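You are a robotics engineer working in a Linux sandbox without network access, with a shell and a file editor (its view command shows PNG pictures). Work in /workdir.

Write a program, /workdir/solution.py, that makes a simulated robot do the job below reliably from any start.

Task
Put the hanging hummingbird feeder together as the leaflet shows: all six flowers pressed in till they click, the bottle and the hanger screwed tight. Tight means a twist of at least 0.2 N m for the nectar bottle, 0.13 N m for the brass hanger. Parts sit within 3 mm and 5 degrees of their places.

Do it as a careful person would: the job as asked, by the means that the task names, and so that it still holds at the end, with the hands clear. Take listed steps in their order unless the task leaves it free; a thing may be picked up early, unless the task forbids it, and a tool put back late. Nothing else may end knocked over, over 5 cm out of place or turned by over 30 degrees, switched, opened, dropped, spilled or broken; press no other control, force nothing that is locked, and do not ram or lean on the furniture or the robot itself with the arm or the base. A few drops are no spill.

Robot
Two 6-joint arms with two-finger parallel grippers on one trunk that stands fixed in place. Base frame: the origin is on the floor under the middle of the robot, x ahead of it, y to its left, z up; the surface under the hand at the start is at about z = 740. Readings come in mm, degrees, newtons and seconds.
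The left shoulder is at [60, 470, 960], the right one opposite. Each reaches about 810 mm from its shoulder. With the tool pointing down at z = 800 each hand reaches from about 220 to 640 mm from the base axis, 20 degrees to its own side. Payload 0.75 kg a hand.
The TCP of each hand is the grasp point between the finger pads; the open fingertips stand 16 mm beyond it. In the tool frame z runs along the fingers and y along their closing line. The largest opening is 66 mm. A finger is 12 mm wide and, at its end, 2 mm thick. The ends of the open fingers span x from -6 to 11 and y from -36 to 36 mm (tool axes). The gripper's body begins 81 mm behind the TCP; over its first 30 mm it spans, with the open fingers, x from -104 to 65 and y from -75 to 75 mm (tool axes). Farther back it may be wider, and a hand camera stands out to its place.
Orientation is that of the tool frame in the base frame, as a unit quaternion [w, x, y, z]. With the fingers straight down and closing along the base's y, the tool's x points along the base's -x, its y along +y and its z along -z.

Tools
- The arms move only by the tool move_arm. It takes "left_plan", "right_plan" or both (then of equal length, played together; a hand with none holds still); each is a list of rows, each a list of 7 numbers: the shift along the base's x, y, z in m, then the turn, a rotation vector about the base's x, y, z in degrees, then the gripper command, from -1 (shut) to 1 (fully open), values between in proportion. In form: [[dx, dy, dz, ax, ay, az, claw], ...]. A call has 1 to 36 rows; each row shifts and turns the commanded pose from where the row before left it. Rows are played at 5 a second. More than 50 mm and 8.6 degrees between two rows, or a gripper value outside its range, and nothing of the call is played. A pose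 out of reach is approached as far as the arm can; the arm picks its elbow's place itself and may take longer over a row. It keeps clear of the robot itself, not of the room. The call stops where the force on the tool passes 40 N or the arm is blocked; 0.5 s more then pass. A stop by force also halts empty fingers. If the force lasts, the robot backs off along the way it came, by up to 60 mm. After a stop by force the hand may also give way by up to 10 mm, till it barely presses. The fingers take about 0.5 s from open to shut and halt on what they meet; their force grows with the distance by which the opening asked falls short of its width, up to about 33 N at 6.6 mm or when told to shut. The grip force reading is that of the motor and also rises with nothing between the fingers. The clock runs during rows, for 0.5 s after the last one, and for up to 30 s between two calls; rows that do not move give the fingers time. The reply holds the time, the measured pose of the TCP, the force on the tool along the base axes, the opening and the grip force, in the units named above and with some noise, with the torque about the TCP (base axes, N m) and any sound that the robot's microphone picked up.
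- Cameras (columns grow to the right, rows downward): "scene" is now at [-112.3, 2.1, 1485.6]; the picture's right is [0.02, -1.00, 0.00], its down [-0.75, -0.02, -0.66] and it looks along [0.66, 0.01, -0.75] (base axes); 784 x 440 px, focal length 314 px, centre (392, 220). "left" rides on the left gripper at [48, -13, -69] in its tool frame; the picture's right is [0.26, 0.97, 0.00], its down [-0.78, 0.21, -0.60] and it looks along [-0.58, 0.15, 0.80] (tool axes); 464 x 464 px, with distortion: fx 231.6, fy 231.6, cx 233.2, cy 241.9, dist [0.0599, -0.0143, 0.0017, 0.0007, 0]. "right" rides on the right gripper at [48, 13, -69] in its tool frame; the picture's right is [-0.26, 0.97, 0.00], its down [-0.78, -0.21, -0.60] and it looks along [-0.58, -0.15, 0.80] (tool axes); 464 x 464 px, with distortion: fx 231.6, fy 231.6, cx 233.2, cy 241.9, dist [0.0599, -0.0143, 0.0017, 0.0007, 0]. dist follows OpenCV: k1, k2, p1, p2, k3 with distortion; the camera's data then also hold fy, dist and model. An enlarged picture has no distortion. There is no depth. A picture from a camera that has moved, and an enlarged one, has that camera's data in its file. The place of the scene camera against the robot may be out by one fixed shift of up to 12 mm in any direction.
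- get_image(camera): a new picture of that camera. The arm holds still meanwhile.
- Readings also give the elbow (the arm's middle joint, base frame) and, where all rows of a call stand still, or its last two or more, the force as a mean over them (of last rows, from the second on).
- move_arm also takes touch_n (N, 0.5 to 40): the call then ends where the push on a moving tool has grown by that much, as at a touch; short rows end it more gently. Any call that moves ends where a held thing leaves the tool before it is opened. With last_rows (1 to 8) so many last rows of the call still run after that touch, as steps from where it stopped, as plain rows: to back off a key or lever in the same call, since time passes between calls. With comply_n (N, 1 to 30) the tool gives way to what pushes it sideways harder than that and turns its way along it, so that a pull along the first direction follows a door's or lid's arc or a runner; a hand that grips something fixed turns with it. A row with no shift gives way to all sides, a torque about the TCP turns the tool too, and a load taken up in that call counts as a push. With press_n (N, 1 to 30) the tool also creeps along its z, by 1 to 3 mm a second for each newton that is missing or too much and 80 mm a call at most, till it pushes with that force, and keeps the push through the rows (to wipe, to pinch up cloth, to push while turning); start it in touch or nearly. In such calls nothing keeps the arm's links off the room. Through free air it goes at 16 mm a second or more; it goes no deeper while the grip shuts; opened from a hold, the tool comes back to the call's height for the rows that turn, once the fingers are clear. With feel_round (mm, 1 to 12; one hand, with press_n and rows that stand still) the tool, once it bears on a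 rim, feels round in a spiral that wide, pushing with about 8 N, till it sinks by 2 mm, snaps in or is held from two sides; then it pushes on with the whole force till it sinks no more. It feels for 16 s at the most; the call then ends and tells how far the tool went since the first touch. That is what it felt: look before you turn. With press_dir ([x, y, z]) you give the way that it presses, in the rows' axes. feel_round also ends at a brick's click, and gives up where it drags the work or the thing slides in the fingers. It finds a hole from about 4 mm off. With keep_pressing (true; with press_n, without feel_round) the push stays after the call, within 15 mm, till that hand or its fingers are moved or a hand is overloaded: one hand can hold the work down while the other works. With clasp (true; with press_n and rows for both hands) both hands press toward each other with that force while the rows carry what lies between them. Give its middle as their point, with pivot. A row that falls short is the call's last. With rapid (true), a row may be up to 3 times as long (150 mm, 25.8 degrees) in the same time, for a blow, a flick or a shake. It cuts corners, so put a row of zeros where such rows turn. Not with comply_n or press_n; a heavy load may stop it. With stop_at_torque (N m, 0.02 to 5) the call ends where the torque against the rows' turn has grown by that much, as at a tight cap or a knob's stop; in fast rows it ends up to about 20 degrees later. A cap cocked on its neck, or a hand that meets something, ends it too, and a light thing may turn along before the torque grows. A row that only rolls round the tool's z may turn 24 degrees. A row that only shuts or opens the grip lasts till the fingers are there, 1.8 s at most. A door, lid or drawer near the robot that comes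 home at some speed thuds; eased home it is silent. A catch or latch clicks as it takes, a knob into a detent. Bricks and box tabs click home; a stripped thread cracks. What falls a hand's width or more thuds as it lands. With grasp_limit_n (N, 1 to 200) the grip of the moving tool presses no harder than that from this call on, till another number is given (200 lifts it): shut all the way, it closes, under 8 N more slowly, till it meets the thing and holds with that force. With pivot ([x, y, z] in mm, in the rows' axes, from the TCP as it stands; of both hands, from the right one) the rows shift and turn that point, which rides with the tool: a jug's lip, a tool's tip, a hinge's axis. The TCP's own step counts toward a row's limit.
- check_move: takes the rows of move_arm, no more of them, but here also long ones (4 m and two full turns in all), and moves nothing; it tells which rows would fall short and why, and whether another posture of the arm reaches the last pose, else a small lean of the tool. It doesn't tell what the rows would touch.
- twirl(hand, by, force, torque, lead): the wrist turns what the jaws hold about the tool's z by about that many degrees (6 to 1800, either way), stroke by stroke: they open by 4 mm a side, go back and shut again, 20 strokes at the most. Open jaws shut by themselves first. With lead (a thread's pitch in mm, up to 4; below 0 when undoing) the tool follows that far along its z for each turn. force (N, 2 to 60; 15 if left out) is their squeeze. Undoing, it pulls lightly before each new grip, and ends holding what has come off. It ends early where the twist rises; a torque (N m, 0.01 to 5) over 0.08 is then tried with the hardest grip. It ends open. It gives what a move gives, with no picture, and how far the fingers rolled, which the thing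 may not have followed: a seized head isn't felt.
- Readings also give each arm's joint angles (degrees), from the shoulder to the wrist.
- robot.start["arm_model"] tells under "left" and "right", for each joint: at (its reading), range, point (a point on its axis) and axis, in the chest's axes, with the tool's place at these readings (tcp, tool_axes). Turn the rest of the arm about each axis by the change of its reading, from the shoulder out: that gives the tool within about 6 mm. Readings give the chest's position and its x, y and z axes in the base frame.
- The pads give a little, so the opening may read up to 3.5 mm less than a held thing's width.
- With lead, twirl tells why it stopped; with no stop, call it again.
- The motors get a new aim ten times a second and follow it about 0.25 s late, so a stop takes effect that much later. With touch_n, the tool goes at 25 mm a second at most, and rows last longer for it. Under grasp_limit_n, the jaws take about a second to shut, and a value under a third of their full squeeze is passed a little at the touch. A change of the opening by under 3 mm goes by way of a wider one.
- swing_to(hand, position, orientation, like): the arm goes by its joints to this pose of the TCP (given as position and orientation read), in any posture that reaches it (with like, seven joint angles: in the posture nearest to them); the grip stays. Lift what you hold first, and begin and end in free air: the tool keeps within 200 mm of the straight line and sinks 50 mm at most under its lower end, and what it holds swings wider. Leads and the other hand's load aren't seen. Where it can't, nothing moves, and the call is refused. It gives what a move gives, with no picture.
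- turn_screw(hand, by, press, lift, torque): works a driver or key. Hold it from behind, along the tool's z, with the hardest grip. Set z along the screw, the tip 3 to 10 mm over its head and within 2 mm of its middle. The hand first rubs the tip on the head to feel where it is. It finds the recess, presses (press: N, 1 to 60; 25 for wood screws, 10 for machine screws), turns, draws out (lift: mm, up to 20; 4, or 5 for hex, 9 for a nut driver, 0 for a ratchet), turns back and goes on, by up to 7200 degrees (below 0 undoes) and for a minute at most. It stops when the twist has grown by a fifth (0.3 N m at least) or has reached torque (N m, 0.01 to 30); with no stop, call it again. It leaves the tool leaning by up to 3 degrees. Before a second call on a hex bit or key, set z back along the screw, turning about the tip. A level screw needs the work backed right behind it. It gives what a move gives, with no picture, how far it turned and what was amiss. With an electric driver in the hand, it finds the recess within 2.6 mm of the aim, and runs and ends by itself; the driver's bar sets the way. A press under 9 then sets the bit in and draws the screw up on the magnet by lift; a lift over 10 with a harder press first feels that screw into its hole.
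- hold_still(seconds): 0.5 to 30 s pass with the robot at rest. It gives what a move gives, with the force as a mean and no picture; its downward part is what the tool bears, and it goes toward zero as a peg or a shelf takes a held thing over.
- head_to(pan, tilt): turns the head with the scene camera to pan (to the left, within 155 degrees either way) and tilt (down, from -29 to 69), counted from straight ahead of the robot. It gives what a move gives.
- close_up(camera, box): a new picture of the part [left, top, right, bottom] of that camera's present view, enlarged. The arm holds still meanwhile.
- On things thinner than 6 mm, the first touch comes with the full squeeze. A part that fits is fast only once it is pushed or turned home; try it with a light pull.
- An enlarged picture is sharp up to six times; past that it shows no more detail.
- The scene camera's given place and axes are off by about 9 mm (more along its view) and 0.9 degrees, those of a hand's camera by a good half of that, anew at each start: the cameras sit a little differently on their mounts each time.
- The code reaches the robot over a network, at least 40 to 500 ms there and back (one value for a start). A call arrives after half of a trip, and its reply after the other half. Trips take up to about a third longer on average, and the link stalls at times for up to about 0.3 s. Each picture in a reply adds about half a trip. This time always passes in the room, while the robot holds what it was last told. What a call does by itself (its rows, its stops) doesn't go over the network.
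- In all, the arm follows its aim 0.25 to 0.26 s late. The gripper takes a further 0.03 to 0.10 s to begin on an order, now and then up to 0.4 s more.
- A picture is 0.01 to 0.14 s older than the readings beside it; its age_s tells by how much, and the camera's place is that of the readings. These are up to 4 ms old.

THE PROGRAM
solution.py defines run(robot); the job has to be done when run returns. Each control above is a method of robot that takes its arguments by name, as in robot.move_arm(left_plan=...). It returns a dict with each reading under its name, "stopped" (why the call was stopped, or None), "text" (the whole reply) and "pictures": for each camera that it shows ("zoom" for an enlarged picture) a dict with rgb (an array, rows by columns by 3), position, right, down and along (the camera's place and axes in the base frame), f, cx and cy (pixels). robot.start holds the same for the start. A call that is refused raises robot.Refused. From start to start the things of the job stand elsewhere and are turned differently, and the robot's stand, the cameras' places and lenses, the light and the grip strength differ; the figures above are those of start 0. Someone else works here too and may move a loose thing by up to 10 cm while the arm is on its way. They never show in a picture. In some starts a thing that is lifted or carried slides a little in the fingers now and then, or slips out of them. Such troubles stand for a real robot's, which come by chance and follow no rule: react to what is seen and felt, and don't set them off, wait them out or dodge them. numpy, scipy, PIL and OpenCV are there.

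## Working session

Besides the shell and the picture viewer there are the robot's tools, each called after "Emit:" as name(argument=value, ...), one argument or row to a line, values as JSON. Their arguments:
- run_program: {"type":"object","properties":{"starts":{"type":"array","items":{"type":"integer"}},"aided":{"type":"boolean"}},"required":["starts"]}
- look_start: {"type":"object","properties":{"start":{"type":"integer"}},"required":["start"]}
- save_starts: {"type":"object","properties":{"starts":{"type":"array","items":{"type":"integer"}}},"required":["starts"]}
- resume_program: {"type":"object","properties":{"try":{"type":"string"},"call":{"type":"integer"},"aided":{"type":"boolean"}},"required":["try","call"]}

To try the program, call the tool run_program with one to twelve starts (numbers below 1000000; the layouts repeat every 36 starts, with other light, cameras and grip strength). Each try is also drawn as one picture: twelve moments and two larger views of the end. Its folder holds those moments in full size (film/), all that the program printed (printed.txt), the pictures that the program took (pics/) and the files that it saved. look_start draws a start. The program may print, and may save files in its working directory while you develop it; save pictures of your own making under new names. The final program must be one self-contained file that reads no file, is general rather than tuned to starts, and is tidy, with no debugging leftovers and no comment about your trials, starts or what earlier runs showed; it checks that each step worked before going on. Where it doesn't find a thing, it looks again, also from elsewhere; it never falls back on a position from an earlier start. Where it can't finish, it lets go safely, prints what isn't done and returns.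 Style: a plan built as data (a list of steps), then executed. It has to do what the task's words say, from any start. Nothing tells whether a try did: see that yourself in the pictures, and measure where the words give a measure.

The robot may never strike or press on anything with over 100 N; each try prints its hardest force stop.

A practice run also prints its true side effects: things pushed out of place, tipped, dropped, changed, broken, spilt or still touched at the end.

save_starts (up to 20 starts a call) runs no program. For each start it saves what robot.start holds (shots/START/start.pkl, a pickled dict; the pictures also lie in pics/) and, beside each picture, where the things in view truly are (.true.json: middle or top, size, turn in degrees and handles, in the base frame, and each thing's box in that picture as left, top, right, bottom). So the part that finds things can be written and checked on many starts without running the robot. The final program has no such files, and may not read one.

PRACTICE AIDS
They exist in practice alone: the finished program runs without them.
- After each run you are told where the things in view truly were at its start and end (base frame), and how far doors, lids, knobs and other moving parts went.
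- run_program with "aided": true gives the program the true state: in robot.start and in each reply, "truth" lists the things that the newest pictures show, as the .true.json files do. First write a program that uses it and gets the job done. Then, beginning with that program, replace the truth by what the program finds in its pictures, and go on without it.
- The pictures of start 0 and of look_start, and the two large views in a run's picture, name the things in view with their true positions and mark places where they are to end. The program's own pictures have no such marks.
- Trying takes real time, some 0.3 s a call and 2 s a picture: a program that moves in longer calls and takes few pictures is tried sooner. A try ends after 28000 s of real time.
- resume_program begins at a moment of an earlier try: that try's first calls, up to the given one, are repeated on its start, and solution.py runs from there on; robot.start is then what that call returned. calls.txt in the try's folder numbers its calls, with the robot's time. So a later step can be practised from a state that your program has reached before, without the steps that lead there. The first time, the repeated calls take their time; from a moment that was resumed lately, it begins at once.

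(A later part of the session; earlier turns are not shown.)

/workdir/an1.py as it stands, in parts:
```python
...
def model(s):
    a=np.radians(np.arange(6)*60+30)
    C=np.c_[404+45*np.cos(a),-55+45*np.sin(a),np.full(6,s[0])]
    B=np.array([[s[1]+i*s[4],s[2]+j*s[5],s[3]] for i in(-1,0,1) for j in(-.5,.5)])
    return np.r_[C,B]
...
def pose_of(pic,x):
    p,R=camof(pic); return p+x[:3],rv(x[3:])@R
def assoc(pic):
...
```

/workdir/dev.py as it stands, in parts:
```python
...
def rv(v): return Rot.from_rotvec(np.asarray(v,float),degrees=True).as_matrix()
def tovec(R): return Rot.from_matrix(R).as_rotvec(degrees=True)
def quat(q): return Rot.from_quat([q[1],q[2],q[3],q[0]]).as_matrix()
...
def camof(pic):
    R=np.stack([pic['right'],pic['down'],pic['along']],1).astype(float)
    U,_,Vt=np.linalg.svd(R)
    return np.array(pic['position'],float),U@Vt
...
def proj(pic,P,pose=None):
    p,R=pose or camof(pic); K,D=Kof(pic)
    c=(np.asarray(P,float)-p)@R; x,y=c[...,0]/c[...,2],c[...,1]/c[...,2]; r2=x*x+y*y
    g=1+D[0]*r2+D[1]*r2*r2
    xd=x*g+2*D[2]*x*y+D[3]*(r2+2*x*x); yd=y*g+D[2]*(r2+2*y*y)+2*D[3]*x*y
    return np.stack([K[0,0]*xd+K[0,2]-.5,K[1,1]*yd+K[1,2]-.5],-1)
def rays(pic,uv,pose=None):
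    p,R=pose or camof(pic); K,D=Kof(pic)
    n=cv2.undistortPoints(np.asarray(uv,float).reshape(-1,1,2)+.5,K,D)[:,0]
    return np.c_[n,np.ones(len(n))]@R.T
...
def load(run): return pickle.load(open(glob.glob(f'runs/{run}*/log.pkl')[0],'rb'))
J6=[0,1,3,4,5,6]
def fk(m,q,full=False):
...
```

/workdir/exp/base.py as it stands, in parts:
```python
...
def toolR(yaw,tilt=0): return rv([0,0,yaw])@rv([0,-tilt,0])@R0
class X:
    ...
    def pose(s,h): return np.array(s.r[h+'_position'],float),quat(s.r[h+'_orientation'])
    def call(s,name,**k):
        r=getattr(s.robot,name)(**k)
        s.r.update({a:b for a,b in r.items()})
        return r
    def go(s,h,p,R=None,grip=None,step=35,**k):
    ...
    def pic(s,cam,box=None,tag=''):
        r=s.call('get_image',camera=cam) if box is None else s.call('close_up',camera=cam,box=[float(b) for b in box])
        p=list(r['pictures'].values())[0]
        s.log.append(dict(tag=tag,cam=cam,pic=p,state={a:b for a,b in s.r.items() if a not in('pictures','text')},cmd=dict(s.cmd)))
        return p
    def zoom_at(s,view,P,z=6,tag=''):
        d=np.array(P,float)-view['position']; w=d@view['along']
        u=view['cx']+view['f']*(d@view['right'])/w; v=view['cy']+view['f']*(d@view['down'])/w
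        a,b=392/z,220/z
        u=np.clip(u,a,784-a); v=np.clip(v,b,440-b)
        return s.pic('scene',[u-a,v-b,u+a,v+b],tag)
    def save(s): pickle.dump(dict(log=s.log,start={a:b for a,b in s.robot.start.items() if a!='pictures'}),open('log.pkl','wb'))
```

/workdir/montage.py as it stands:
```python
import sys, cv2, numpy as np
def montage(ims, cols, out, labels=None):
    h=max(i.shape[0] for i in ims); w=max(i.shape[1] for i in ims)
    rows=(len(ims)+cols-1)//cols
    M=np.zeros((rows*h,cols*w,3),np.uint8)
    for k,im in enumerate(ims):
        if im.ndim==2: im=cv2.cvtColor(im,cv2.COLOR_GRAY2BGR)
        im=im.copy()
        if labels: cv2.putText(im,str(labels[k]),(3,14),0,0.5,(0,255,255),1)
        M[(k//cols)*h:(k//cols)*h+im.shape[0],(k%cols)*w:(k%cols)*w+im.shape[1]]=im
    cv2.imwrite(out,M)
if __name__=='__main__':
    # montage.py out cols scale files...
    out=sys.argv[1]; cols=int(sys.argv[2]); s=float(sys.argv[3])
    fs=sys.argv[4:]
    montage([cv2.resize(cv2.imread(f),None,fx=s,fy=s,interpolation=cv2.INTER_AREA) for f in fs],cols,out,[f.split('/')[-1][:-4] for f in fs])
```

View /workdir/tmp/m.png

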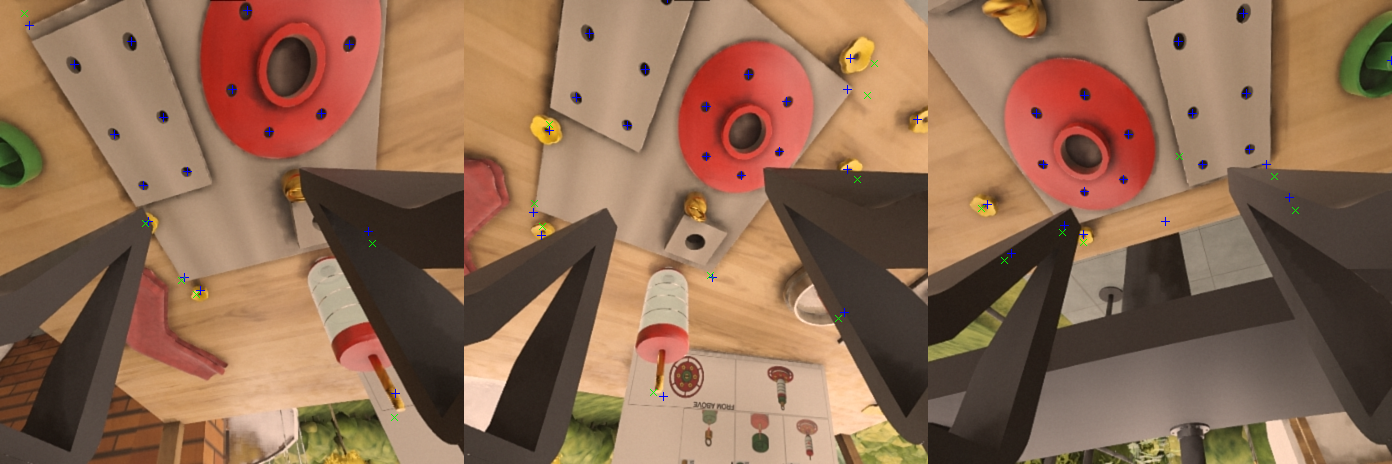

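```bash
cd /workdir; cat > an2.py <<'EOF'
from dev import *
from an1 import assoc, pose_of, model
import sys
from scipy.sparse import lil_matrix
def finger_mask(L):
    g=np.stack([l['pic']['rgb'].max(2) for l in L]); m=(np.percentile(g,85,axis=0)<95).astype(np.uint8)
    return cv2.dilate(m,np.ones((9,9),np.uint8))
F=np.array([[487,-218,763],[287,-245,754],[612,-210,754],[316,-5,754],[385,68,754],[319,93,754]],float)
def flowers(pic):
    r=pic['rgb'].astype(np.float32); y=(np.minimum(r[...,0],r[...,1])-r[...,2])/(r.max(2)+1)
    m=(y>0.5)&(r.max(2)>120); m=ndi.binary_fill_holes(m).astype(np.uint8)
    n,lab,st,ce=cv2.connectedComponentsWithStats(m)
    return np.array([[*ce[i],st[i,4]] for i in range(1,n) if st[i,4]>40 and st[i,0]>0 and st[i,1]>0 and st[i,0]+st[i,2]<464]).reshape(-1,3)
out={}
for run in ('005_start16','005_start52'):
    D=load(run); L=[l for l in D['log'] if l['tag']=='cal']
    FM={h:finger_mask([l for l in L if l['cam']==h]) for h in('left','right')}
    A=[assoc(l['pic']) for l in L]; X=[a[2] if a else np.zeros(6) for a in A]
    sift=cv2.SIFT_create(1500,contrastThreshold=0.02); KP=[]
    for l in L:
        k,d=sift.detectAndCompute(cv2.cvtColor(l['pic']['rgb'],cv2.COLOR_RGB2GRAY),1-FM[l['cam']]); KP.append((np.array([a.pt for a in k])-.25,d))
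    pairs=[]; bf=cv2.BFMatcher()
    cam=lambda i:rays(L[i]['pic'],KP[i][0],(np.zeros(3),np.eye(3)))
    N=[cam(i) for i in range(len(L))]
    for i in range(len(L)):
        for j in range(i+1,len(L)):
            Ri,Rj=camof(L[i]['pic'])[1],camof(L[j]['pic'])[1]
            if np.linalg.norm(tovec(Ri.T@Rj))>60: continue
            ms=[a for a,b in bf.knnMatch(KP[i][1],KP[j][1],k=2) if a.distance<.75*b.distance]
            if len(ms)<12: continue
            a=N[i][[m.queryIdx for m in ms]]; b=N[j][[m.trainIdx for m in ms]]
            E,mk=cv2.findEssentialMat(a[:,:2],b[:,:2],np.eye(3),cv2.RANSAC,.999,1/231)
            if mk is None or mk.sum()<12: continue
            k=np.where(mk[:,0]>0)[0][:60]; a,b=a[k],b[k]
            pairs.append((i,j,a/np.linalg.norm(a,axis=1)[:,None],b/np.linalg.norm(b,axis=1)[:,None]))
    FL=[]
    for i,l in enumerate(L):
        f=flowers(l['pic']); uv=proj(l['pic'],F,pose_of(l['pic'],X[i])); ks=[];us=[]
        for k in range(6):
            if len(f):
                d=np.linalg.norm(f[:,:2]-uv[k],axis=1); j=d.argmin(); u=f[j,:2].astype(int); r=int(np.sqrt(f[j,2]))
                if d[j]<12 and not FM[l['cam']][max(0,u[1]-r//2):u[1]+r//2,max(0,u[0]-r//2):u[0]+r//2].any(): ks.append(k);us.append(f[j,:2])
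        FL.append((ks,np.array(us).reshape(-1,2)))
    def res(z,parts=False):
        M=z[:36].reshape(12,3); P=[pose_of(l['pic'],z[36+6*i:42+6*i]) for i,l in enumerate(L)]; r=[];ow=[]
        for i,l in enumerate(L):
            if A[i]: r.append(2*(proj(l['pic'],M[A[i][0]],P[i])-A[i][1]).ravel()); ow.append((i,-1))
            r.append(.7*(proj(l['pic'],F[FL[i][0]],P[i])-FL[i][1]).ravel()); ow.append((i,))
            r.append(z[36+6*i:42+6*i]/[60,60,60,15,15,15]); ow.append((i,))
        for i,j,a,b in pairs:
            t=P[j][0]-P[i][0]; a=a@P[i][1].T; b=b@P[j][1].T
            if np.linalg.norm(camof(L[i]['pic'])[0]-camof(L[j]['pic'])[0])<20: continue
            na=np.cross(t,a); nb=np.cross(t,b)
            r.append(231*2*np.einsum('ij,ij->i',na,b)/np.sqrt((na**2).sum(1)+(nb**2).sum(1))); ow.append((i,j))
        return (r,ow) if parts else np.concatenate(r)
    z=np.r_[model([756,405,-182,765,46.8,45]).ravel(),np.concatenate(X)]
    r,ow=res(z,True); S=lil_matrix((sum(map(len,r)),len(z)),dtype=int); o=0
    for a,w in zip(r,ow):
        for i in w:
            if i<0: S[o:o+len(a),:36]=1
            else: S[o:o+len(a),36+6*i:42+6*i]=1
        o+=len(a)
    from scipy.optimize._numdiff import approx_derivative, group_columns
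    g=group_columns(S)
    for it in range(14):
        f=res(z); J=approx_derivative(res,z,method='2-point',abs_step=1e-3,sparsity=(S,g)).toarray()
        c=max(1,8*.6**it); w=1/(1+(f/c)**2); z=z-np.linalg.solve((J.T*w)@J+1e-4*np.eye(len(z)),(J.T*w)@f)
    print(run,len(pairs),np.median(abs(res(z)))); print(z[:36].reshape(12,3).T)
    out[run]=[]
    for i,l in enumerate(L):
        x=z[36+6*i:42+6*i]; h=l['cam']; Rt=quat(l['state'][h+'_orientation']); pt=np.array(l['state'][h+'_position'])
        p,R=camof(l['pic']); tcp=p+x[:3]+rv(x[3:])@(pt-p); q=np.array(l['state'][h+'_joint angles'])
        m=D['start']['arm_model'][h]; _,_,ax,pp=fk(m,q[J6],True)
        wr=pp[4]; dw=p+x[:3]+rv(x[3:])@(wr-p)-wr
        print(h[0],np.round(q[J6]).astype(int),'dTCP',np.round(tcp-pt).astype(int),'dW',np.round(dw).astype(int),'rot',np.round(x[3:],1),'tool',np.round(Rt.T@x[3:],1))
        out[run].append(dict(h=h,q=q,pt=pt,Rt=Rt,cam=camof(l['pic']),true=pose_of(l['pic'],x),cmd=l['cmd'][h]))
    out[run+'m']=D['start']
pickle.dump(out,open('tmp/cal.pkl','wb'))
EOF
time python3 an2.py > tmp/an2.txt; head -45 tmp/an2.txt; sed -n '45,48p' tmp/an2.txt
```

```text
005_start16 312 0.3457355962701708
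[[ 443.18  405.3   367.36  367.25  405.11  443.09  358.98  359.19  404.83  405.01  450.67  450.77]
 [ -34.89  -12.93  -34.69  -78.46 -100.42  -78.7  -201.61 -157.78 -201.73 -157.93 -201.97 -158.11]
 [ 747.    746.66  746.71  747.72  748.04  747.8   757.41  756.3   757.51  756.39  757.46  756.68]]
r [44 33 64  0 83 44] dTCP [ 4  5 -1] dW [ 8  6 -1] rot [-0.3  1.1 -2.5] tool [0.3 1.1 2.4]
r [44 36 68  0 76 44] dTCP [ 5  4 -1] dW [ 8  5 -1] rot [-0.3  1.1 -2.5] tool [0.3 1.  2.5]
r [44 33 58  0 91 44] dTCP [ 5  5 -2] dW [ 9  6 -2] rot [-0.3  1.1 -2.4] tool [0.2 1.1 2.4]
r [44 35 64  1 81  0] dTCP [ 1  6 -1] dW [ 6  7 -1] rot [-0.5  1.3 -2.5] tool [-0.5  1.2  2.5]
r [ 45  35  64   1  81 -45] dTCP [-2  5 -1] dW [ 3  7 -1] rot [-0.7  1.4 -2.4] tool [-1.4  0.7  2.4]
r [ 46  35  66   1  81 -89] dTCP [-3  1 -1] dW [ 3  4 -1] rot [-0.9  1.6 -2.5] tool [-1.7 -0.6  2.5]
r [  46   34   69    0   81 -134] dTCP [-4 -2  0] dW [-2  1  0] rot [-1.   0.5 -2.5] tool [-0.9 -0.6  2.6]
r [  45   34   70    0   80 -160] dTCP [-9 -2  2] dW [-16   4   2] rot [-1.6 -2.2 -2.2] tool [-2.2  1.3  2.4]
r [  45   34   70    0   80 -135] dTCP [-12  -2   4] dW [-20   1   4] rot [-1.1 -2.4 -2.4] tool [-1.   2.3  2.6]
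r [ 46  33  67   1  81 -90] dTCP [-4  1  0] dW [ 1  5 -1] rot [-1.   1.4 -2.5] tool [-1.6 -0.3  2.5]
r [ 45  35  65   1  81 -46] dTCP [-3  4 -1] dW [ 2  6 -2] rot [-0.6  1.4 -2.5] tool [-1.4  0.5  2.5]
r [44 35 64  1 81 -1] dTCP [ 1  6 -1] dW [ 6  7 -1] rot [-0.5  1.3 -2.5] tool [-0.6  1.2  2.5]
r [44 35 65  0 80 43] dTCP [ 5  4 -1] dW [ 8  4 -1] rot [-0.2  1.  -2.5] tool [0.2 1.1 2.5]
r [44 35 68 -1 79 88] dTCP [ 6  1 -1] dW [10  2 -1] rot [-0.4  0.9 -2.6] tool [0.9 0.5 2.5]
r [ 44  33  70  -1  79 134] dTCP [ 8 -2 -1] dW [16  1 -1] rot [-1.   2.  -2.9] tool [ 2.1 -0.9  2.8]
r [44 33 69 -1 79 89] dTCP [6 1 0] dW [10  2  0] rot [-0.3  0.9 -2.5] tool [0.9 0.5 2.5]
r [44 35 65  1 80  0] dTCP [ 1  6 -1] dW [ 6  7 -1] rot [-0.4  1.3 -2.5] tool [-0.7  1.2  2.5]
r [44 16 95  1 55 -2] dTCP [1 6 0] dW [5 8 1] rot [-0.2  1.5 -2.5] tool [-0.3  1.2  2.7]
r [ 44  -5 123   3  34  -3] dTCP [1 6 1] dW [4 8 3] rot [ 0.1  1.8 -2.4] tool [-0.1  1.2  2.8]
r [44 14 97  1 54 -2] dTCP [1 6 0] dW [4 8 1] rot [-0.2  1.6 -2.5] tool [-0.3  1.2  2.7]
r [44 35 65  1 80 -1] dTCP [ 1  6 -1] dW [ 5  8 -1] rot [-0.5  1.3 -2.5] tool [-0.6  1.2  2.5]
r [ 44  56  27   1 107  -1] dTCP [ 1  6 -1] dW [ 6  7 -2] rot [-0.6  1.1 -2.2] tool [-0.7  1.2  2.1]
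r [44 38 63  1 81 -1] dTCP [ 1  5 -1] dW [ 6  6 -1] rot [-0.4  1.3 -2.5] tool [-0.7  1.2  2.5]
r [  34   35   63   15   87 -102] dTCP [-2  2  1] dW [3 4 0] rot [-1.2  1.9 -2.1] tool [-1.5 -0.6  2.6]
r [ 55  34  65 -16  84 102] dTCP [ 6  1 -1] dW [10  3  0] rot [-0.1  0.7 -2.5] tool [1.2 0.4 2.2]
r [44 34 66  0 79 44] dTCP [4 4 0] dW [8 4 0] rot [-0.   1.1 -2.5] tool [0.  1.1 2.5]
r [40 46 39  0 95 10] dTCP [ 2  6 -1] dW [ 6  7 -1] rot [-0.4  1.2 -2.2] tool [-0.3  1.2  2.2]
r [51 24 80  0 78 21] dTCP [ 3  7 -1] dW [ 7  8 -1] rot [-0.5  1.2 -2.6] tool [-0.3  1.3  2.6]
r [50 49 34  0 98 20] dTCP [ 3  6 -2] dW [ 7  7 -2] rot [-0.5  1.3 -2.2] tool [-0.2  1.4  2.2]
r [36 23 82  0 77  6] dTCP [2 7 1] dW [6 8 1] rot [-0.4  1.1 -2.6] tool [-0.3  1.1  2.6]
r [43 11 98  0 72 12] dTCP [2 7 0] dW [6 9 0] rot [-0.4  1.2 -2.6] tool [-0.3  1.2  2.6]
l [ 57  54  14   1 113  -2] dTCP [-2  7 -5] dW [ 4 10 -5] rot [-1.1  1.8 -3.7] tool [ 2.1 -0.   3.7]
l [59 28 65  1 74 -1] dTCP [-2  5 -6] dW [ 4  8 -6] rot [-0.6  1.1 -3.3] tool [2.  0.  2.9]
l [59 16 86  2 50 -2] dTCP [ 0  6 -7] dW [ 6 10 -7] rot [-0.3  0.6 -2.9] tool [2.  0.  2.3]
l [59 25 68  1 72 -1] dTCP [-2  6 -6] dW [ 5  9 -6] rot [-0.7  1.1 -3.3] tool [2.1 0.  2.8]
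l [ 57  53  16   1 111  -2] dTCP [-3  6 -5] dW [ 3 10 -6] rot [-1.1  1.6 -3.7] tool [ 1.9 -0.1  3.7]
l [ 60  43  38   0 100  39] dTCP [ 1  5 -5] dW [ 6 10 -5] rot [-1.5  1.5 -3.5] tool [1.8 0.9 3.6]
l [ 59  53  16   1 112 -17] dTCP [-2  7 -6] dW [ 4  9 -6] rot [-0.8  1.8 -3.7] tool [ 2.  -0.3  3.7]
l [ 60  54  15   1 112 -30] dTCP [-3  9 -5] dW [ 4 11 -6] rot [-0.8  2.  -3.7] tool [ 2.  -0.8  3.8]
l [60 39 46  0 97 69] dTCP [ 3  5 -6] dW [ 6  8 -6] rot [-1.1  1.1 -3.4] tool [1.  1.2 3.5]
005_start52 302 0.338379700766974
005_start52 302 0.338379700766974
[[ 443.1   405.3   367.33  367.24  405.08  443.1   359.09  359.19  404.86  405.    450.66  450.82]
 [ -34.57  -12.47  -34.29  -78.12 -100.06  -78.3  -201.29 -157.45 -201.4  -157.57 -201.44 -157.82]
 [ 747.16  746.59  746.99  747.9   748.31  747.8   757.33  756.37  757.52  756.49  757.63  756.56]]
real	3m13.529s
user	3m21.394s
sys	0m0.861s
```

```bash
cd /workdir; tail -40 tmp/an2.txt | awk 'NR<=9||NR==14||NR==15||NR==19||NR==22||NR>=28' | cut -c1-110; cat > an3.py <<'EOF'
from dev import *
C=pickle.load(open('tmp/cal.pkl','rb'))
for run in ('005_start16','005_start52'):
  for h in('right','left'):
    S=[s for s in C[run] if s['h']==h]; m=C[run+'m']['arm_model'][h]
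    def res(z):
        r=[]
        for s in S:
            q=s['q'][J6]; p0,Ra=fk(m,q); p1,Rb=fk(m,q+z[:6])
            p=s['pt']+p1-p0; R=Rb@Ra.T@s['Rt']
            c=s['Rt'].T@(s['cam'][0]-s['pt']); Rc=s['Rt'].T@s['cam'][1]
            r.append(np.r_[p+R@(c+z[6:9])-s['true'][0]-[0,0,8+z[12]],4*tovec(R@rv(z[9:12])@Rc@s['true'][1].T)])
        return np.r_[np.ravel(r),z[:6]/3,z[6:9]/6,z[9:12]/.6,z[12]/2]
    r=least_squares(res,np.zeros(13),loss='cauchy')
    e=r.fun[:-13].reshape(-1,6)/[1,1,1,4,4,4]
    print(run,h,r.x,'med',np.median(abs(e),0),'p85',np.percentile(abs(e),85,axis=0))
EOF
python3 an3.py
```

```text
r [44 32 65  0 83 44] dTCP [2 1 1] dW [10  2  1] rot [-0.4  2.4 -1.7] tool [0.4 2.4 1.8]
r [43 35 68  0 76 43] dTCP [2 1 1] dW [10  3  1] rot [-0.5  2.4 -1.8] tool [0.5 2.4 1.8]
r [44 33 59  0 90 44] dTCP [2 2 1] dW [11  3  0] rot [-0.5  2.4 -1.7] tool [0.4 2.5 1.7]
r [44 35 64  1 81 -1] dTCP [2 1 1] dW [9 5 1] rot [-1.2  2.2 -1.8] tool [-0.7  2.4  1.8]
r [ 45  35  65   1  82 -45] dTCP [2 1 0] dW [7 6 0] rot [-1.6  1.5 -1.7] tool [-1.5  1.5  1.8]
r [ 46  35  67   1  81 -89] dTCP [2 1 1] dW [5 6 0] rot [-1.5  0.8 -1.8] tool [-1.5  0.4  1.8]
r [  46   34   70    0   80 -134] dTCP [-5  1  2] dW [-12   4   2] rot [-0.9 -2.2 -1.7] tool [-0.8  2.1  1.9]
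r [  46   33   70    0   80 -159] dTCP [-8  4  3] dW [-20   8   2] rot [-1.1 -3.4 -1.5] tool [-2.3  2.6  1.7]
r [  46   33   70    0   80 -135] dTCP [-9  3  4] dW [-22   7   4] rot [-1.2 -3.7 -1.6] tool [-1.2  3.6  1.8]
r [44 34 69  0 79 88] dTCP [1 0 1] dW [ 7 -1  1] rot [ 0.4  1.7 -1.9] tool [0.9 1.6 1.8]
r [ 44  33  71  -1  78 134] dTCP [0 0 3] dW [ 2 -3  3] rot [ 1.   0.5 -1.9] tool [0.6 1.  1.9]
r [ 44  -6 122   3  35  -4] dTCP [1 1 1] dW [7 6 5] rot [-0.9  2.5 -1.8] tool [-0.1  2.4  2.1]
r [ 44  55  30   1 105  -1] dTCP [3 1 1] dW [10  5 -1] rot [-1.3  2.1 -1.5] tool [-0.8  2.4  1.4]
r [51 23 80  0 78 21] dTCP [2 2 1] dW [11  5  1] rot [-1.1  2.4 -1.9] tool [-0.3  2.6  1.9]
r [50 49 34  0 97 20] dTCP [2 1 0] dW [11  4  0] rot [-1.1  2.4 -1.5] tool [-0.3  2.6  1.5]
r [36 23 81  1 78  6] dTCP [2 2 2] dW [9 5 2] rot [-0.9  2.2 -1.8] tool [-0.4  2.4  1.9]
r [43 10 99  1 72 12] dTCP [2 2 3] dW [10  5  3] rot [-1.   2.3 -2. ] tool [-0.4  2.5  2. ]
l [ 57  53  15   1 112  -2] dTCP [ 6  8 -6] dW [12 10 -6] rot [-0.5  1.5 -3.6] tool [1.6 0.4 3.6]
l [59 28 65  1 74 -1] dTCP [ 7  8 -5] dW [13  9 -5] rot [-0.1  1.1 -3.1] tool [1.6 0.5 2.8]
l [59 16 86  2 50 -2] dTCP [ 9  9 -6] dW [14 10 -5] rot [ 0.2  0.6 -2.6] tool [1.6 0.5 2.1]
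l [59 26 67  1 72 -1] dTCP [ 7  8 -6] dW [13 10 -5] rot [-0.1  1.  -3. ] tool [1.6 0.5 2.7]
l [ 58  51  20   1 110  -2] dTCP [ 6  8 -5] dW [12  9 -5] rot [-0.4  1.5 -3.6] tool [1.6 0.5 3.6]
l [ 60  43  38   0 101  40] dTCP [ 7 11 -4] dW [13 12 -4] rot [-0.5  1.9 -3.4] tool [1.1 1.6 3.5]
l [ 59  52  17   1 111  -9] dTCP [ 6  8 -5] dW [12  9 -5] rot [-0.4  1.5 -3.6] tool [1.6 0.3 3.6]
l [ 61  53  15   1 112 -26] dTCP [ 0  4 -8] dW [-1  3 -8] rot [ 0.2 -0.1 -3.9] tool [-0.1  0.2  3.9]
l [61 39 46  0 97 73] dTCP [ 5 13 -4] dW [12 14 -4] rot [-0.6  2.  -3.4] tool [0.1 2.  3.4]
005_start16 right [-0.12  1.48 -1.15  0.35  0.86  2.28 -3.75  3.26 -5.82 -0.28  0.02  0.02 -8.7 ] med [0.42 0.41 0.53 0.08 0.09 0.05] p85 [1.79 1.05 1.1  0.19 0.42 0.16]
005_start16 left [-1.01 -1.27 -0.69  1.39  2.27 -4.1  -1.45 -2.14 -2.27  0.78 -0.24  0.07 15.01] med [0.24 0.75 0.43 0.07 0.06 0.05] p85 [0.6  1.02 0.73 0.13 0.2  0.08]
005_start52 right [ -0.2    1.69  -0.93   0.52   0.47   1.46  -2.03  -0.52  -6.61  -0.17   1.17   0.04 -13.51] med [0.66 0.4  0.65 0.09 0.08 0.04] p85 [1.38 0.98 1.75 0.2  0.32 0.12]
005_start52 left [-1.39 -1.24  0.53  1.59  1.25 -4.48 -2.65  2.88  4.49  0.19  0.11  0.03  0.94] med [0.84 0.3  1.14 0.07 0.17 0.11] p85 [1.28 1.79 1.75 0.37 0.56 0.11]
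```

```bash
cd /workdir; cat >> exp/base.py <<'EOF'
def Rz(a): return rv([0,0,a])
def Ry(a): return rv([0,a,0])
UP,FO,HA,KINK=305.85,300.0,199.7,11.23
SH={'left':np.array([60,470,960.]),'right':np.array([60,-470,960.])}
def FK(h,q):
    A=Rz(q[0]); e=SH[h]+A@Ry(q[1]+KINK)@[0,0,UP]; B=A@Ry(q[1]+q[2]); w=e+B@[0,0,FO]
    R=B@Rz(q[3])@Ry(q[4])@Rz(q[5]); return w+R[:,2]*HA,R
def IK(h,p,R):
    w=p-R[:,2]*HA-SH[h]; a=np.degrees(np.arctan2(w[1],w[0])); d=np.linalg.norm(w)
    b=np.degrees(np.arccos(np.clip((d*d-UP*UP-FO*FO)/(2*UP*FO),-1,1)))
    s=np.degrees(np.arctan2(np.hypot(w[0],w[1]),w[2])-np.arctan2(FO*np.sin(np.radians(b)),UP+FO*np.cos(np.radians(b))))
    M=(Rz(a)@Ry(s+b)).T@R
    return np.array([a,s-KINK,b+KINK,*np.degrees([np.arctan2(M[1,2],M[0,2]),np.arccos(M[2,2]),np.arctan2(M[2,1],-M[2,0])])])
def jrows(x,h,Q):
    rows=[]
    for q in Q:
        p,R=FK(h,q); p0,Ra=x.cmd[h]
        rows.append([float(v) for v in (*((p-p0)/1000),*tovec(R@Ra.T),x.grip[h])]); x.cmd[h]=(p,R)
    return rows
def jgo(x,h,Q,tag='',**k):
    r=x.call('move_arm',**{h+'_plan':jrows(x,h,Q)},**k)
    x.log.append(dict(tag=tag,h=h,qc=np.array(Q[-1]),q=IK(h,*x.pose(h)),p=x.pose(h)[0],pc=x.cmd[h][0],qr=x.r[h+'_joint angles'],F=x.r[h+'_force'],T=x.r[h+'_ft_torque'],t=x.r['time']))
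EOF
cat > exp/e3.py <<'EOF'
def run(robot):
    x=X(robot); h='right'
    x.go('left',[250,560,1080],toolR(0))
    x.go(h,[400,-200,1000],toolR(20))
    q=IK(h,*x.cmd[h])
    amp=np.array([1.5,2.5,2.5,3,3,3])
    for k in list(range(1,11))+list(range(9,-11,-1))+list(range(-9,11)):
        jgo(x,h,[q+amp*k/10],'ramp')
    rng=np.random.default_rng(0)
    for i in range(3): jgo(x,h,[q+amp],'rest')
    for i in range(12):
        q0=IK(h,*x.cmd[h]); q1=q+rng.uniform(-4,4,6)
        jgo(x,h,[q0+(q1-q0)*k/4 for k in range(1,5)],'step')
        jgo(x,h,[q1]*3,'wait')
        if i%2: jgo(x,h,[q1+np.array([1,1.6,1.6,2,2,2])*a for a in(1,1,-.8,-.8,.6,.6,-.45,-.45,.3,.3,-.15,-.15,0)],'dither')
    x.save()
EOF
cat exp/base.py exp/e3.py > solution.py
```

```text
(no output)
```

Emit:
run_program(
  starts=[17],
)

```text
start 17: the program crashed; ended at 65 s after 60 calls; force stops 0; side effects: none; picture: runs/006_start17/film.png
truly, at the start (base frame, mm): feeder basin middle [591.0, 186.0, 764.0], turned 140.0 degrees; perch ring middle [471.0, 444.0, 763.0], turned -96.0 degrees; feeder cover middle [404.0, -55.0, 758.0], turned -90.0 degrees; ant moat middle [319.0, 112.0, 753.0], turned 78.0 degrees; feeder flower middle [606.0, -55.0, 749.0], turned -28.0 degrees; feeder flower middle [370.0, -246.0, 749.0], turned -85.0 degrees; feeder flower middle [316.0, -188.0, 749.0], turned -167.0 degrees; feeder flower middle [621.0, -121.0, 749.0], turned 103.0 degrees; feeder flower middle [580.0, -204.0, 758.0], turned -144.0 degrees; feeder flower middle [554.0, 20.0, 749.0], turned 65.0 degrees; nectar bottle middle [410.0, 69.0, 821.0], turned -112.0 degrees; brass hanger middle [466.0, -270.0, 761.0], turned 82.0 degrees; right feeder parts board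 middle [460.0, -105.0, 752.0], turned -90.0 degrees; left feeder parts board middle [471.0, 444.0, 749.0], turned -96.0 degrees
truly, at the end (base frame, mm): feeder basin middle [591.0, 186.0, 764.0], turned 140.0 degrees; perch ring middle [471.0, 444.0, 763.0], turned -96.0 degrees; feeder cover middle [404.0, -55.0, 758.0], turned -90.0 degrees; ant moat middle [319.0, 112.0, 753.0], turned 78.0 degrees; feeder flower middle [606.0, -55.0, 749.0], turned -28.0 degrees; feeder flower middle [370.0, -246.0, 749.0], turned -85.0 degrees; feeder flower middle [316.0, -188.0, 749.0], turned -167.0 degrees; feeder flower middle [621.0, -121.0, 749.0], turned 103.0 degrees; feeder flower middle [580.0, -204.0, 758.0], turned -144.0 degrees; feeder flower middle [554.0, 20.0, 749.0], turned 65.0 degrees; nectar bottle middle [410.0, 69.0, 821.0], turned -112.0 degrees; brass hanger middle [466.0, -270.0, 761.0], turned 82.0 degrees; right feeder parts board middle [460.0, -105.0, 752.0], turned -90.0 degrees; left feeder parts board middle [471.0, 444.0, 749.0], turned -96.0 degrees; red sock middle [695.0, -303.0, 748.0], its own corners (two of the hem, then the upper outer ends) [[553.0, -271.0, 752.0], [689.0, -369.0, 748.0], [846.0, -291.0, 751.0], [818.0, -243.0, 756.0]], the middle of its top edge [666.0, -299.0, 746.0], 100% lying open; red sock middle [694.0, -299.0, 742.0], its own corners (two of the hem, then the upper outer ends) [[552.0, -267.0, 744.0], [689.0, -366.0, 742.0], [847.0, -288.0, 743.0], [817.0, -236.0, 745.0]], the middle of its top edge [666.0, -295.0, 741.0], 100% lying open
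Traceback (most recent call last):
  File "solution.py", line 81, in run
    if i%2: jgo(x,h,[q1+np.array([1,1.6,1.6,2,2,2])*a for a in(1,1,-.8,-.8,.6,.6,-.45,-.45,.3,.3,-.15,-.15,0)],'dither')
            ~~~^^^^^^^^^^^^^^^^^^^^^^^^^^^^^^^^^^^^^^^^^^^^^^^^^^^^^^^^^^^^^^^^^^^^^^^^^^^^^^^^^^^^^^^^^^^^^^^^^^^^^^^^^
  File "solution.py", line 65, in jgo
    r=x.call('move_arm',**{h+'_plan':jrows(x,h,Q)},**k)
  File "solution.py", line 15, in call
    r=getattr(s.robot,name)(**k)
Refused: row 3 steps farther than a row can; nothing moved
```

```bash
cd /workdir; python3 - <<'EOF'
from dev import *
L=load('006')['log']; q0=L[19]['qc']
for i,l in enumerate(L):
    if l['tag']!='ramp' or i%2 or 9<i<15 or 29<i<35: print(l['tag'],'c',np.round(l['qc']-q0,1)[[0,1,2,4]],'q-c',np.round(l['q']-l['qc'],2),np.round(l['p']-l['pc'],1),np.round(l['F']).astype(int))
EOF
```

```text
Traceback (most recent call last):
  File "<stdin>", line 2, in <module>
  File "/workdir/dev.py", line 42, in load
    def load(run): return pickle.load(open(glob.glob(f'runs/{run}*/log.pkl')[0],'rb'))
                                           ~~~~~~~~~~~~~~~~~~~~~~~~~~~~~~~~~^^^
IndexError: list index out of range
```

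```bash
cd /workdir; cat > exp/e3.py <<'EOF'
def run(robot):
    x=X(robot); h='right'
    try:
        x.go('left',[250,560,1080],toolR(0))
        x.go(h,[400,-200,1000],toolR(20))
        q=IK(h,*x.cmd[h])
        amp=np.array([1.5,2.5,2.5,3,3,3])
        for k in list(range(1,11))+list(range(9,-11,-1))+list(range(-9,11)):
            jgo(x,h,[q+amp*k/10],'ramp')
        rng=np.random.default_rng(0)
        for i in range(3): jgo(x,h,[q+amp],'rest')
        for i in range(12):
            q0=IK(h,*x.cmd[h]); q1=q+rng.uniform(-4,4,6)
            jgo(x,h,[q0+(q1-q0)*k/4 for k in range(1,5)],'step')
            jgo(x,h,[q1]*3,'wait')
            if i%2: jgo(x,h,[q1+np.array([1,1.8,-1.6,2,2,2])*a for a in(1,1,-.8,-.8,.6,.6,-.45,-.45,.3,.3,-.15,-.15,0)],'dither')
    finally: x.save()
EOF
cat exp/base.py exp/e3.py > solution.py
```

```text
(no output)
```

Emit:
run_program(
  starts=[1],
  aided=true,
)

```text
start 1: the program ran to its end; ended at 117 s after 85 calls; force stops 0; side effects: none; picture: runs/007_start1/film.png
truly, at the start (base frame, mm): feeder basin middle [554.0, 301.0, 764.0], turned -141.0 degrees; perch ring middle [444.0, 551.0, 763.0], turned -83.0 degrees; feeder cover middle [361.0, 119.0, 758.0], turned -93.0 degrees; ant moat middle [500.0, -118.0, 762.0], turned -173.0 degrees; feeder flower middle [486.0, -44.0, 758.0], turned 8.0 degrees; feeder flower middle [346.0, 19.0, 758.0], turned -171.0 degrees; feeder flower middle [461.0, 130.0, 749.0], turned -48.0 degrees; feeder flower middle [605.0, -85.0, 749.0], turned 6.0 degrees; feeder flower middle [340.0, -138.0, 749.0], turned -88.0 degrees; feeder flower middle [468.0, -194.0, 749.0], turned 68.0 degrees; nectar bottle middle [627.0, 1.0, 821.0], turned -137.0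 degrees; brass hanger middle [610.0, 116.0, 761.0], turned 134.0 degrees; right feeder parts board middle [460.0, -5.0, 752.0], turned -90.0 degrees; left feeder parts board middle [444.0, 551.0, 749.0], turned -83.0 degrees
truly, at the end (base frame, mm): feeder basin middle [554.0, 301.0, 764.0], turned -141.0 degrees; perch ring middle [444.0, 551.0, 763.0], turned -83.0 degrees; feeder cover middle [361.0, 119.0, 758.0], turned -93.0 degrees; ant moat middle [500.0, -118.0, 762.0], turned -173.0 degrees; feeder flower middle [486.0, -44.0, 758.0], turned 8.0 degrees; feeder flower middle [346.0, 19.0, 758.0], turned -171.0 degrees; feeder flower middle [461.0, 130.0, 749.0], turned -48.0 degrees; feeder flower middle [605.0, -85.0, 749.0], turned 6.0 degrees; feeder flower middle [340.0, -138.0, 749.0], turned -88.0 degrees; feeder flower middle [468.0, -194.0, 749.0], turned 68.0 degrees; nectar bottle middle [627.0, 1.0, 821.0], turned -137.0 degrees; brass hanger middle [610.0, 116.0, 761.0], turned 134.0 degrees; right feeder parts board middle [460.0, -5.0, 752.0], turned -90.0 degrees; red sock middle [695.0, -203.0, 748.0], its own corners (two of the hem, then the upper outer ends) [[553.0, -171.0, 752.0], [689.0, -269.0, 748.0], [846.0, -191.0, 751.0], [818.0, -143.0, 756.0]], the middle of its top edge [666.0, -199.0, 746.0], 100% lying open; red sock middle [694.0, -199.0, 742.0], its own corners (two of the hem, then the upper outer ends) [[552.0, -167.0, 744.0], [689.0, -266.0, 742.0], [847.0, -188.0, 743.0], [817.0, -136.0, 745.0]], the middle of its top edge [666.0, -195.0, 741.0], 100% lying open; left feeder parts board middle [444.0, 551.0, 749.0], turned -83.0 degrees
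```

```bash
cd /workdir; ls runs; python3 - <<'EOF'
from dev import *
import os
L=load(sorted(os.listdir('runs'))[-1])['log']; q0=L[19]['qc']
for i,l in enumerate(L):
    if l['tag']!='ramp' or i%2 or 9<i<15 or 29<i<35: print(l['tag'][0],np.round(l['qc']-q0,1)[[0,1,2,4]],np.round(l['q']-l['qc'],2),np.round(l['p']-l['pc'],1),np.round(l['F']).astype(int))
EOF
```

```text
002_start0
003_start12
004_start16
004_start52
005_start16
005_start52
006_start17
007_start1
r [0.3 0.5 0.5 0.6] [-0.56  0.45  0.06  0.5  -0.1  -0.57] [ 1.8 -1.7 -3.7] [2 0 0]
r [0.6 1.  1.  1.2] [-0.67 -0.03 -0.37  0.77  0.05 -0.61] [ 2.6 -0.9  2.1] [1 1 0]
r [0.9 1.5 1.5 1.8] [-0.57 -0.45 -0.38  0.52  0.13 -0.29] [ 2.3 -1.2  5.3] [2 0 2]
r [1.2 2.  2.  2.4] [-0.61 -0.94 -0.39  0.42  0.32 -0.67] [ 2.2 -2.1  8.9] [1 1 0]
r [1.5 2.5 2.5 3. ] [-0.5  -1.15 -0.33  0.49  0.36 -0.52] [ 1.2 -1.4 10.1] [2 1 1]
r [1.4 2.2 2.2 2.7] [-0.37 -0.98  0.06  0.63  0.55 -0.22] [-1.6 -1.9  7.1] [-2 -1  1]
r [1.2 2.  2.  2.4] [-0.3  -0.67  0.19  0.96  0.76 -0.  ] [-3.5 -1.4  4.4] [-2 -2  0]
r [1.  1.8 1.8 2.1] [-0.22 -0.43  0.28  0.79  0.7  -0.18] [-3.6 -1.5  2.1] [-1 -2  0]
r [0.9 1.5 1.5 1.8] [-0.27 -0.21  0.3   0.93  0.56  0.07] [-3.4 -1.1  0.4] [-2 -1 -1]
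r [0.8 1.2 1.2 1.5] [-0.26  0.1   0.38  1.13  0.64 -0.23] [-4.2 -0.8 -2.3] [-2 -1 -2]
r [0.6 1.  1.  1.2] [-0.17  0.26  0.43  0.61  0.5  -0.01] [-3.2 -1.5 -3.9] [-1 -1 -1]
r [0.3 0.5 0.5 0.6] [-0.32  0.76  0.27  0.75  0.56 -0.26] [-2.2 -1.5 -6.9] [ 0  1 -2]
r [0. 0. 0. 0.] [-0.18  1.09  0.62  1.04  0.47 -0.34] [ -4.2  -0.4 -11.3] [ 0  0 -2]
r [-0.3 -0.5 -0.5 -0.6] [-0.12  1.4   0.05  0.77  0.96 -0.34] [ -3.1  -0.2 -11. ] [ 1  0 -1]
r [-0.6 -1.  -1.  -1.2] [-0.37  1.44  0.08  0.98  0.76 -0.25] [ -1.8  -0.7 -11.6] [ 0  1 -2]
r [-0.9 -1.5 -1.5 -1.8] [-0.35  1.64 -0.39  1.02  0.99 -0.23] [ -0.8   0.4 -10.9] [ 0  1 -2]
r [-1.2 -2.  -2.  -2.4] [-0.27  1.57 -0.22  0.97  0.89 -0.26] [ -1.3   0.6 -11.5] [ 0  0 -1]
r [-1.5 -2.5 -2.5 -3. ] [-0.3   1.54 -0.46  1.12  0.95 -0.45] [ -0.7   1.3 -10.1] [ 0  1 -2]
r [-1.4 -2.2 -2.2 -2.7] [-0.46  1.3  -0.88  0.82  0.8  -0.77] [ 2.   0.5 -5.7] [-1  0 -1]
r [-1.2 -2.  -2.  -2.4] [-0.65  1.04 -0.95  1.04  0.6  -1.13] [ 2.9  0.3 -3.2] [4 3 1]
r [-1.  -1.8 -1.8 -2.1] [-0.62  0.72 -0.86  0.75  0.15 -0.77] [ 4.1  0.3 -1. ] [3 2 0]
r [-0.9 -1.5 -1.5 -1.8] [-0.6   0.52 -0.79  0.79  0.2  -0.93] [3.4 0.2 0.2] [2 1 1]
r [-0.8 -1.2 -1.2 -1.5] [-0.52  0.2  -0.76  0.71  0.21 -0.55] [2.8 0.2 2.5] [1 1 0]
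r [-0.6 -1.  -1.  -1.2] [-0.61 -0.04 -0.77  0.82  0.22 -0.84] [ 2.8 -0.2  4.4] [2 1 1]
r [-0.3 -0.5 -0.5 -0.6] [-0.44 -0.5  -0.97  0.55  0.51 -0.42] [ 2.2 -0.2  8.9] [2 0 0]
r [0. 0. 0. 0.] [-0.39 -0.97 -0.73  0.47  0.15 -0.36] [ 2.1 -0.  11.2] [ 0 -1  1]
r [0.3 0.5 0.5 0.6] [-0.52 -0.83 -0.7   0.55  0.36 -0.41] [ 2.1 -0.9  9.9] [0 0 0]
r [0.6 1.  1.  1.2] [-0.56 -1.02 -0.7   0.51  0.21 -0.81] [ 2.8 -0.8 11.2] [ 1 -1  0]
r [0.9 1.5 1.5 1.8] [-0.6  -1.01 -0.64  0.37  0.24 -0.73] [ 3.1 -1.5 10.7] [0 0 2]
r [1.2 2.  2.  2.4] [-0.59 -1.02 -0.25  0.54  0.46 -0.56] [ 1.  -2.4  8.9] [-2 -2  0]
r [1.5 2.5 2.5 3. ] [-0.52 -0.98 -0.65  0.59  0.44 -0.41] [ 2.  -0.5 10.4] [0 0 0]
r [1.5 2.5 2.5 3. ] [-0.54 -0.94 -0.62  0.65  0.47 -0.44] [ 1.8 -0.6 10. ] [0 0 0]
r [1.5 2.5 2.5 3. ] [-0.54 -0.88 -0.68  0.71  0.57 -0.46] [ 1.6 -0.5  9.9] [0 1 1]
r [1.5 2.5 2.5 3. ] [-0.54 -0.9  -0.59  0.71  0.51 -0.47] [ 1.5 -0.6  9.6] [1 0 0]
s [ 1.1 -1.8 -3.7  2.5] [-0.3   1.45 -0.01  1.14  0.77 -0.2 ] [ -1.8   0.7 -11.4] [ 0  0 -3]
w [ 1.1 -1.8 -3.7  2.5] [-0.27  1.27 -0.05  0.91  0.61 -0.18] [-1.   0.6 -9.7] [ 1  1 -2]
s [0.9 1.8 0.3 2.5] [-0.18 -0.83 -0.69  0.46  0.48  0.24] [0.5 0.7 9.8] [0 0 1]
w [0.9 1.8 0.3 2.5] [-0.21 -0.76 -0.64  0.66  0.52  0.19] [0.  0.9 9.1] [0 0 2]
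d [0.9 1.8 0.3 2.5] [-0.11  0.1  -0.2   0.57  0.54  0.12] [-1.5  0.3  0.5] [1 1 0]
s [ 2.9 -3.7  1.8  2.9] [-0.6   1.16 -0.47  1.26  0.37 -0.59] [ 1.1  1.1 -6.1] [4 3 0]
w [ 2.9 -3.7  1.8  2.9] [-0.53  1.06 -0.31  1.1   0.27 -0.51] [ 0.9  0.8 -6.2] [4 4 0]
s [-1.6 -0.6 -3.8  1.4] [-0.28 -0.99  0.36  0.84  0.78 -0.67] [-4.6 -2.5  5.4] [-4 -3 -1]
w [-1.6 -0.6 -3.8  1.4] [-0.33 -0.85  0.15  0.95  0.8  -0.73] [-3.9 -2.   5.5] [-4 -2 -1]
d [-1.6 -0.6 -3.8  1.4] [-0.33  0.16 -0.26  0.89  0.36 -0.47] [-0.4  0.4 -0. ] [2 3 1]
s [ 0.9 -0.9  4.   1.5] [-0.75  0.49 -0.4   0.49  0.34 -0.59] [ 3.1 -2.2 -1.3] [3 1 2]
w [ 0.9 -0.9  4.   1.5] [-0.72  0.48 -0.3   0.55  0.35 -0.58] [ 2.5 -2.2 -1.7] [2 2 0]
s [ 1.5 -0.9 -2.9  0.2] [-0.65  0.34  0.78  1.11  0.57 -0.26] [-2.7 -3.7 -6.7] [-1 -1 -2]
w [ 1.5 -0.9 -2.9  0.2] [-0.61  0.36  0.65  1.06  0.57 -0.21] [-2.4 -3.3 -6.2] [ 0 -2 -1]
d [ 1.5 -0.9 -2.9  0.2] [-0.2   0.18  0.05  0.65  0.12 -0.1 ] [-0.7  0.3 -1.6] [ 0  0 -1]
s [-0.1  3.1  3.5  0.6] [-0.15 -1.33 -0.4   0.96  0.22 -0.4 ] [-0.7  2.3 11.7] [0 0 2]
w [-0.1  3.1  3.5  0.6] [-0.26 -1.28 -0.17  1.01  0.28 -0.51] [-1.3  1.  10.2] [ 0 -1  2]
s [ 0.8 -1.3 -0.9 -2.2] [-0.4   1.48  0.02  0.46  0.74 -0.43] [ -0.1  -2.  -11.7] [ 0  0 -1]
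w [ 0.8 -1.3 -0.9 -2.2] [-0.39  1.44 -0.2   0.45  0.75 -0.4 ] [  0.5  -1.4 -10.2] [ 0  0 -2]
d [ 0.8 -1.3 -0.9 -2.2] [-0.29  0.24 -0.31  0.63  0.51 -0.17] [-0.2 -0.2 -0.2] [-1  0 -1]
s [-3.3  2.7  2.3  3. ] [-0.3  -1.23 -0.57  1.09  0.21 -0.53] [ 0.2  2.1 11.6] [0 0 1]
w [-3.3  2.7  2.3  3. ] [-0.32 -1.18 -0.52  1.03  0.26 -0.54] [ 0.1  1.6 11. ] [0 0 1]
s [-1.3 -2.8 -0.4 -2.2] [-0.69  1.28  0.44  0.78  0.61 -0.23] [ -0.4  -3.5 -12.2] [ 0  0 -2]
w [-1.3 -2.8 -0.4 -2.2] [-0.67  1.21  0.35  0.89  0.47 -0.35] [ -0.1  -2.6 -11.1] [ 0  0 -3]
d [-1.3 -2.8 -0.4 -2.2] [-0.37  0.34 -0.28  0.92  0.18 -0.61] [ 0.5  0.8 -0.9] [2 1 0]
s [-0.8 -2.4 -3.3 -1.6] [-0.36 -0.06  0.    0.72  0.23 -0.35] [-0.5 -0.8  0.4] [-2 -1 -2]
w [-0.8 -2.4 -3.3 -1.6] [-0.26 -0.04 -0.18  0.65  0.29 -0.25] [-0.5 -0.1  1.3] [-3 -2 -1]
s [-2.4  3.5 -1.1  1. ] [-0.39 -1.38  0.16  0.94 -0.31 -0.89] [-0.4  0.1  9.5] [0 1 2]
w [-2.4  3.5 -1.1  1. ] [-0.39 -1.35  0.38  0.8  -0.34 -0.87] [-0.7 -0.8  8.2] [1 1 1]
d [-2.4  3.5 -1.1  1. ] [-0.39 -0.08  0.6   0.75  0.01 -0.84] [-2.  -1.9 -2.5] [-1 -1 -1]
```

```bash
cd /workdir; cat > exp/e4.py <<'EOF'
import time
def run(robot):
    x=X(robot); t0=time.time()
    def view(h,P,yaw,tilt,dist,aim,zoom,tag):
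        R=toolR(yaw,tilt); d=R@(np.array(aim)/np.linalg.norm(aim)); cam=np.array(P)-d*dist
        p=cam-R@np.array([48,13 if h=='right' else -13,-69.])
        if x.cmd[h][0][2]<890: x.go(h,[*x.cmd[h][0][:2],900])
        x.go(h,[p[0],p[1],max(p[2],900)],R); x.go(h,p,R)
        v=x.pic(h,tag=tag+'_w'); d=np.array(P)-v['position']; w=d@v['along']
        u=v['cx']+v['f']*(d@v['right'])/w; vv=v['cy']+v['f']*(d@v['down'])/w; a=232/zoom
        u=np.clip(u,a,464-a); vv=np.clip(vv,a,464-a)
        x.pic(h,[u-a,vv-a,u+a,vv+a],tag)
    try:
        x.go('left',[250,560,1000],toolR(0))
        x.go('right',[300,-200,1000],toolR(40))
        side=[-.5,-.12,.85]; top=[-.15,0,1]
        view('right',[395,-95,752],20,35,150,side,3.5,'flower side')
        view('right',[395,-95,752],20,0,125,top,3,'flower top')
        view('right',[355,33,757],70,25,150,side,3.5,'flower lying')
        view('right',[335,-111,762],100,35,160,side,2.5,'hanger side')
        view('right',[335,-111,762],20,20,160,side,2.5,'hanger side2')
        view('right',[487,13,762],50,30,170,side,2.2,'moat side')
        x.go('right',[350,-200,950],toolR(40))
        x.go('right',[300,-230,830],toolR(40))
        for g in(1,.3,-.3,-1):
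            x.go('right',[300,-230,830],grip=g);x.go('right',[300,-230,830]); x.pic('right',tag='fingers')
        x.call('head_to',pan=-20,tilt=55); v=x.pic('scene')
        x.go('right',[300,-230,830],grip=0);x.go('right',[300,-230,830])
        for yaw in (-28,62):
            x.go('right',[300,-230,830],toolR(yaw)); x.zoom_at(v,[300,-230,850],6,'fing')
        x.go('right',[300,-400,1000],toolR(0),grip=1)
        view('left',[353,127,758],-50,30,190,[-.3,0,.9],1.3,'cover side')
        view('left',[397,337,764],-20,30,210,[-.3,0,.9],1.3,'basin side')
        view('left',[397,337,764],-20,0,170,[-.25,0,1],1.2,'basin top')
        view('left',[507,215,769],-7,10,170,[-.25,0,1],2,'bottle neck')
        view('left',[495,315,769],-7,10,170,[-.25,0,1],2,'bottle cap')
        view('left',[380,560,763],10,20,150,[-.25,0,1],1.5,'ring')
    finally: x.save(); print('wall',time.time()-t0)
EOF
cat exp/base.py exp/e4.py > solution.py
```

```text
(no output)
```

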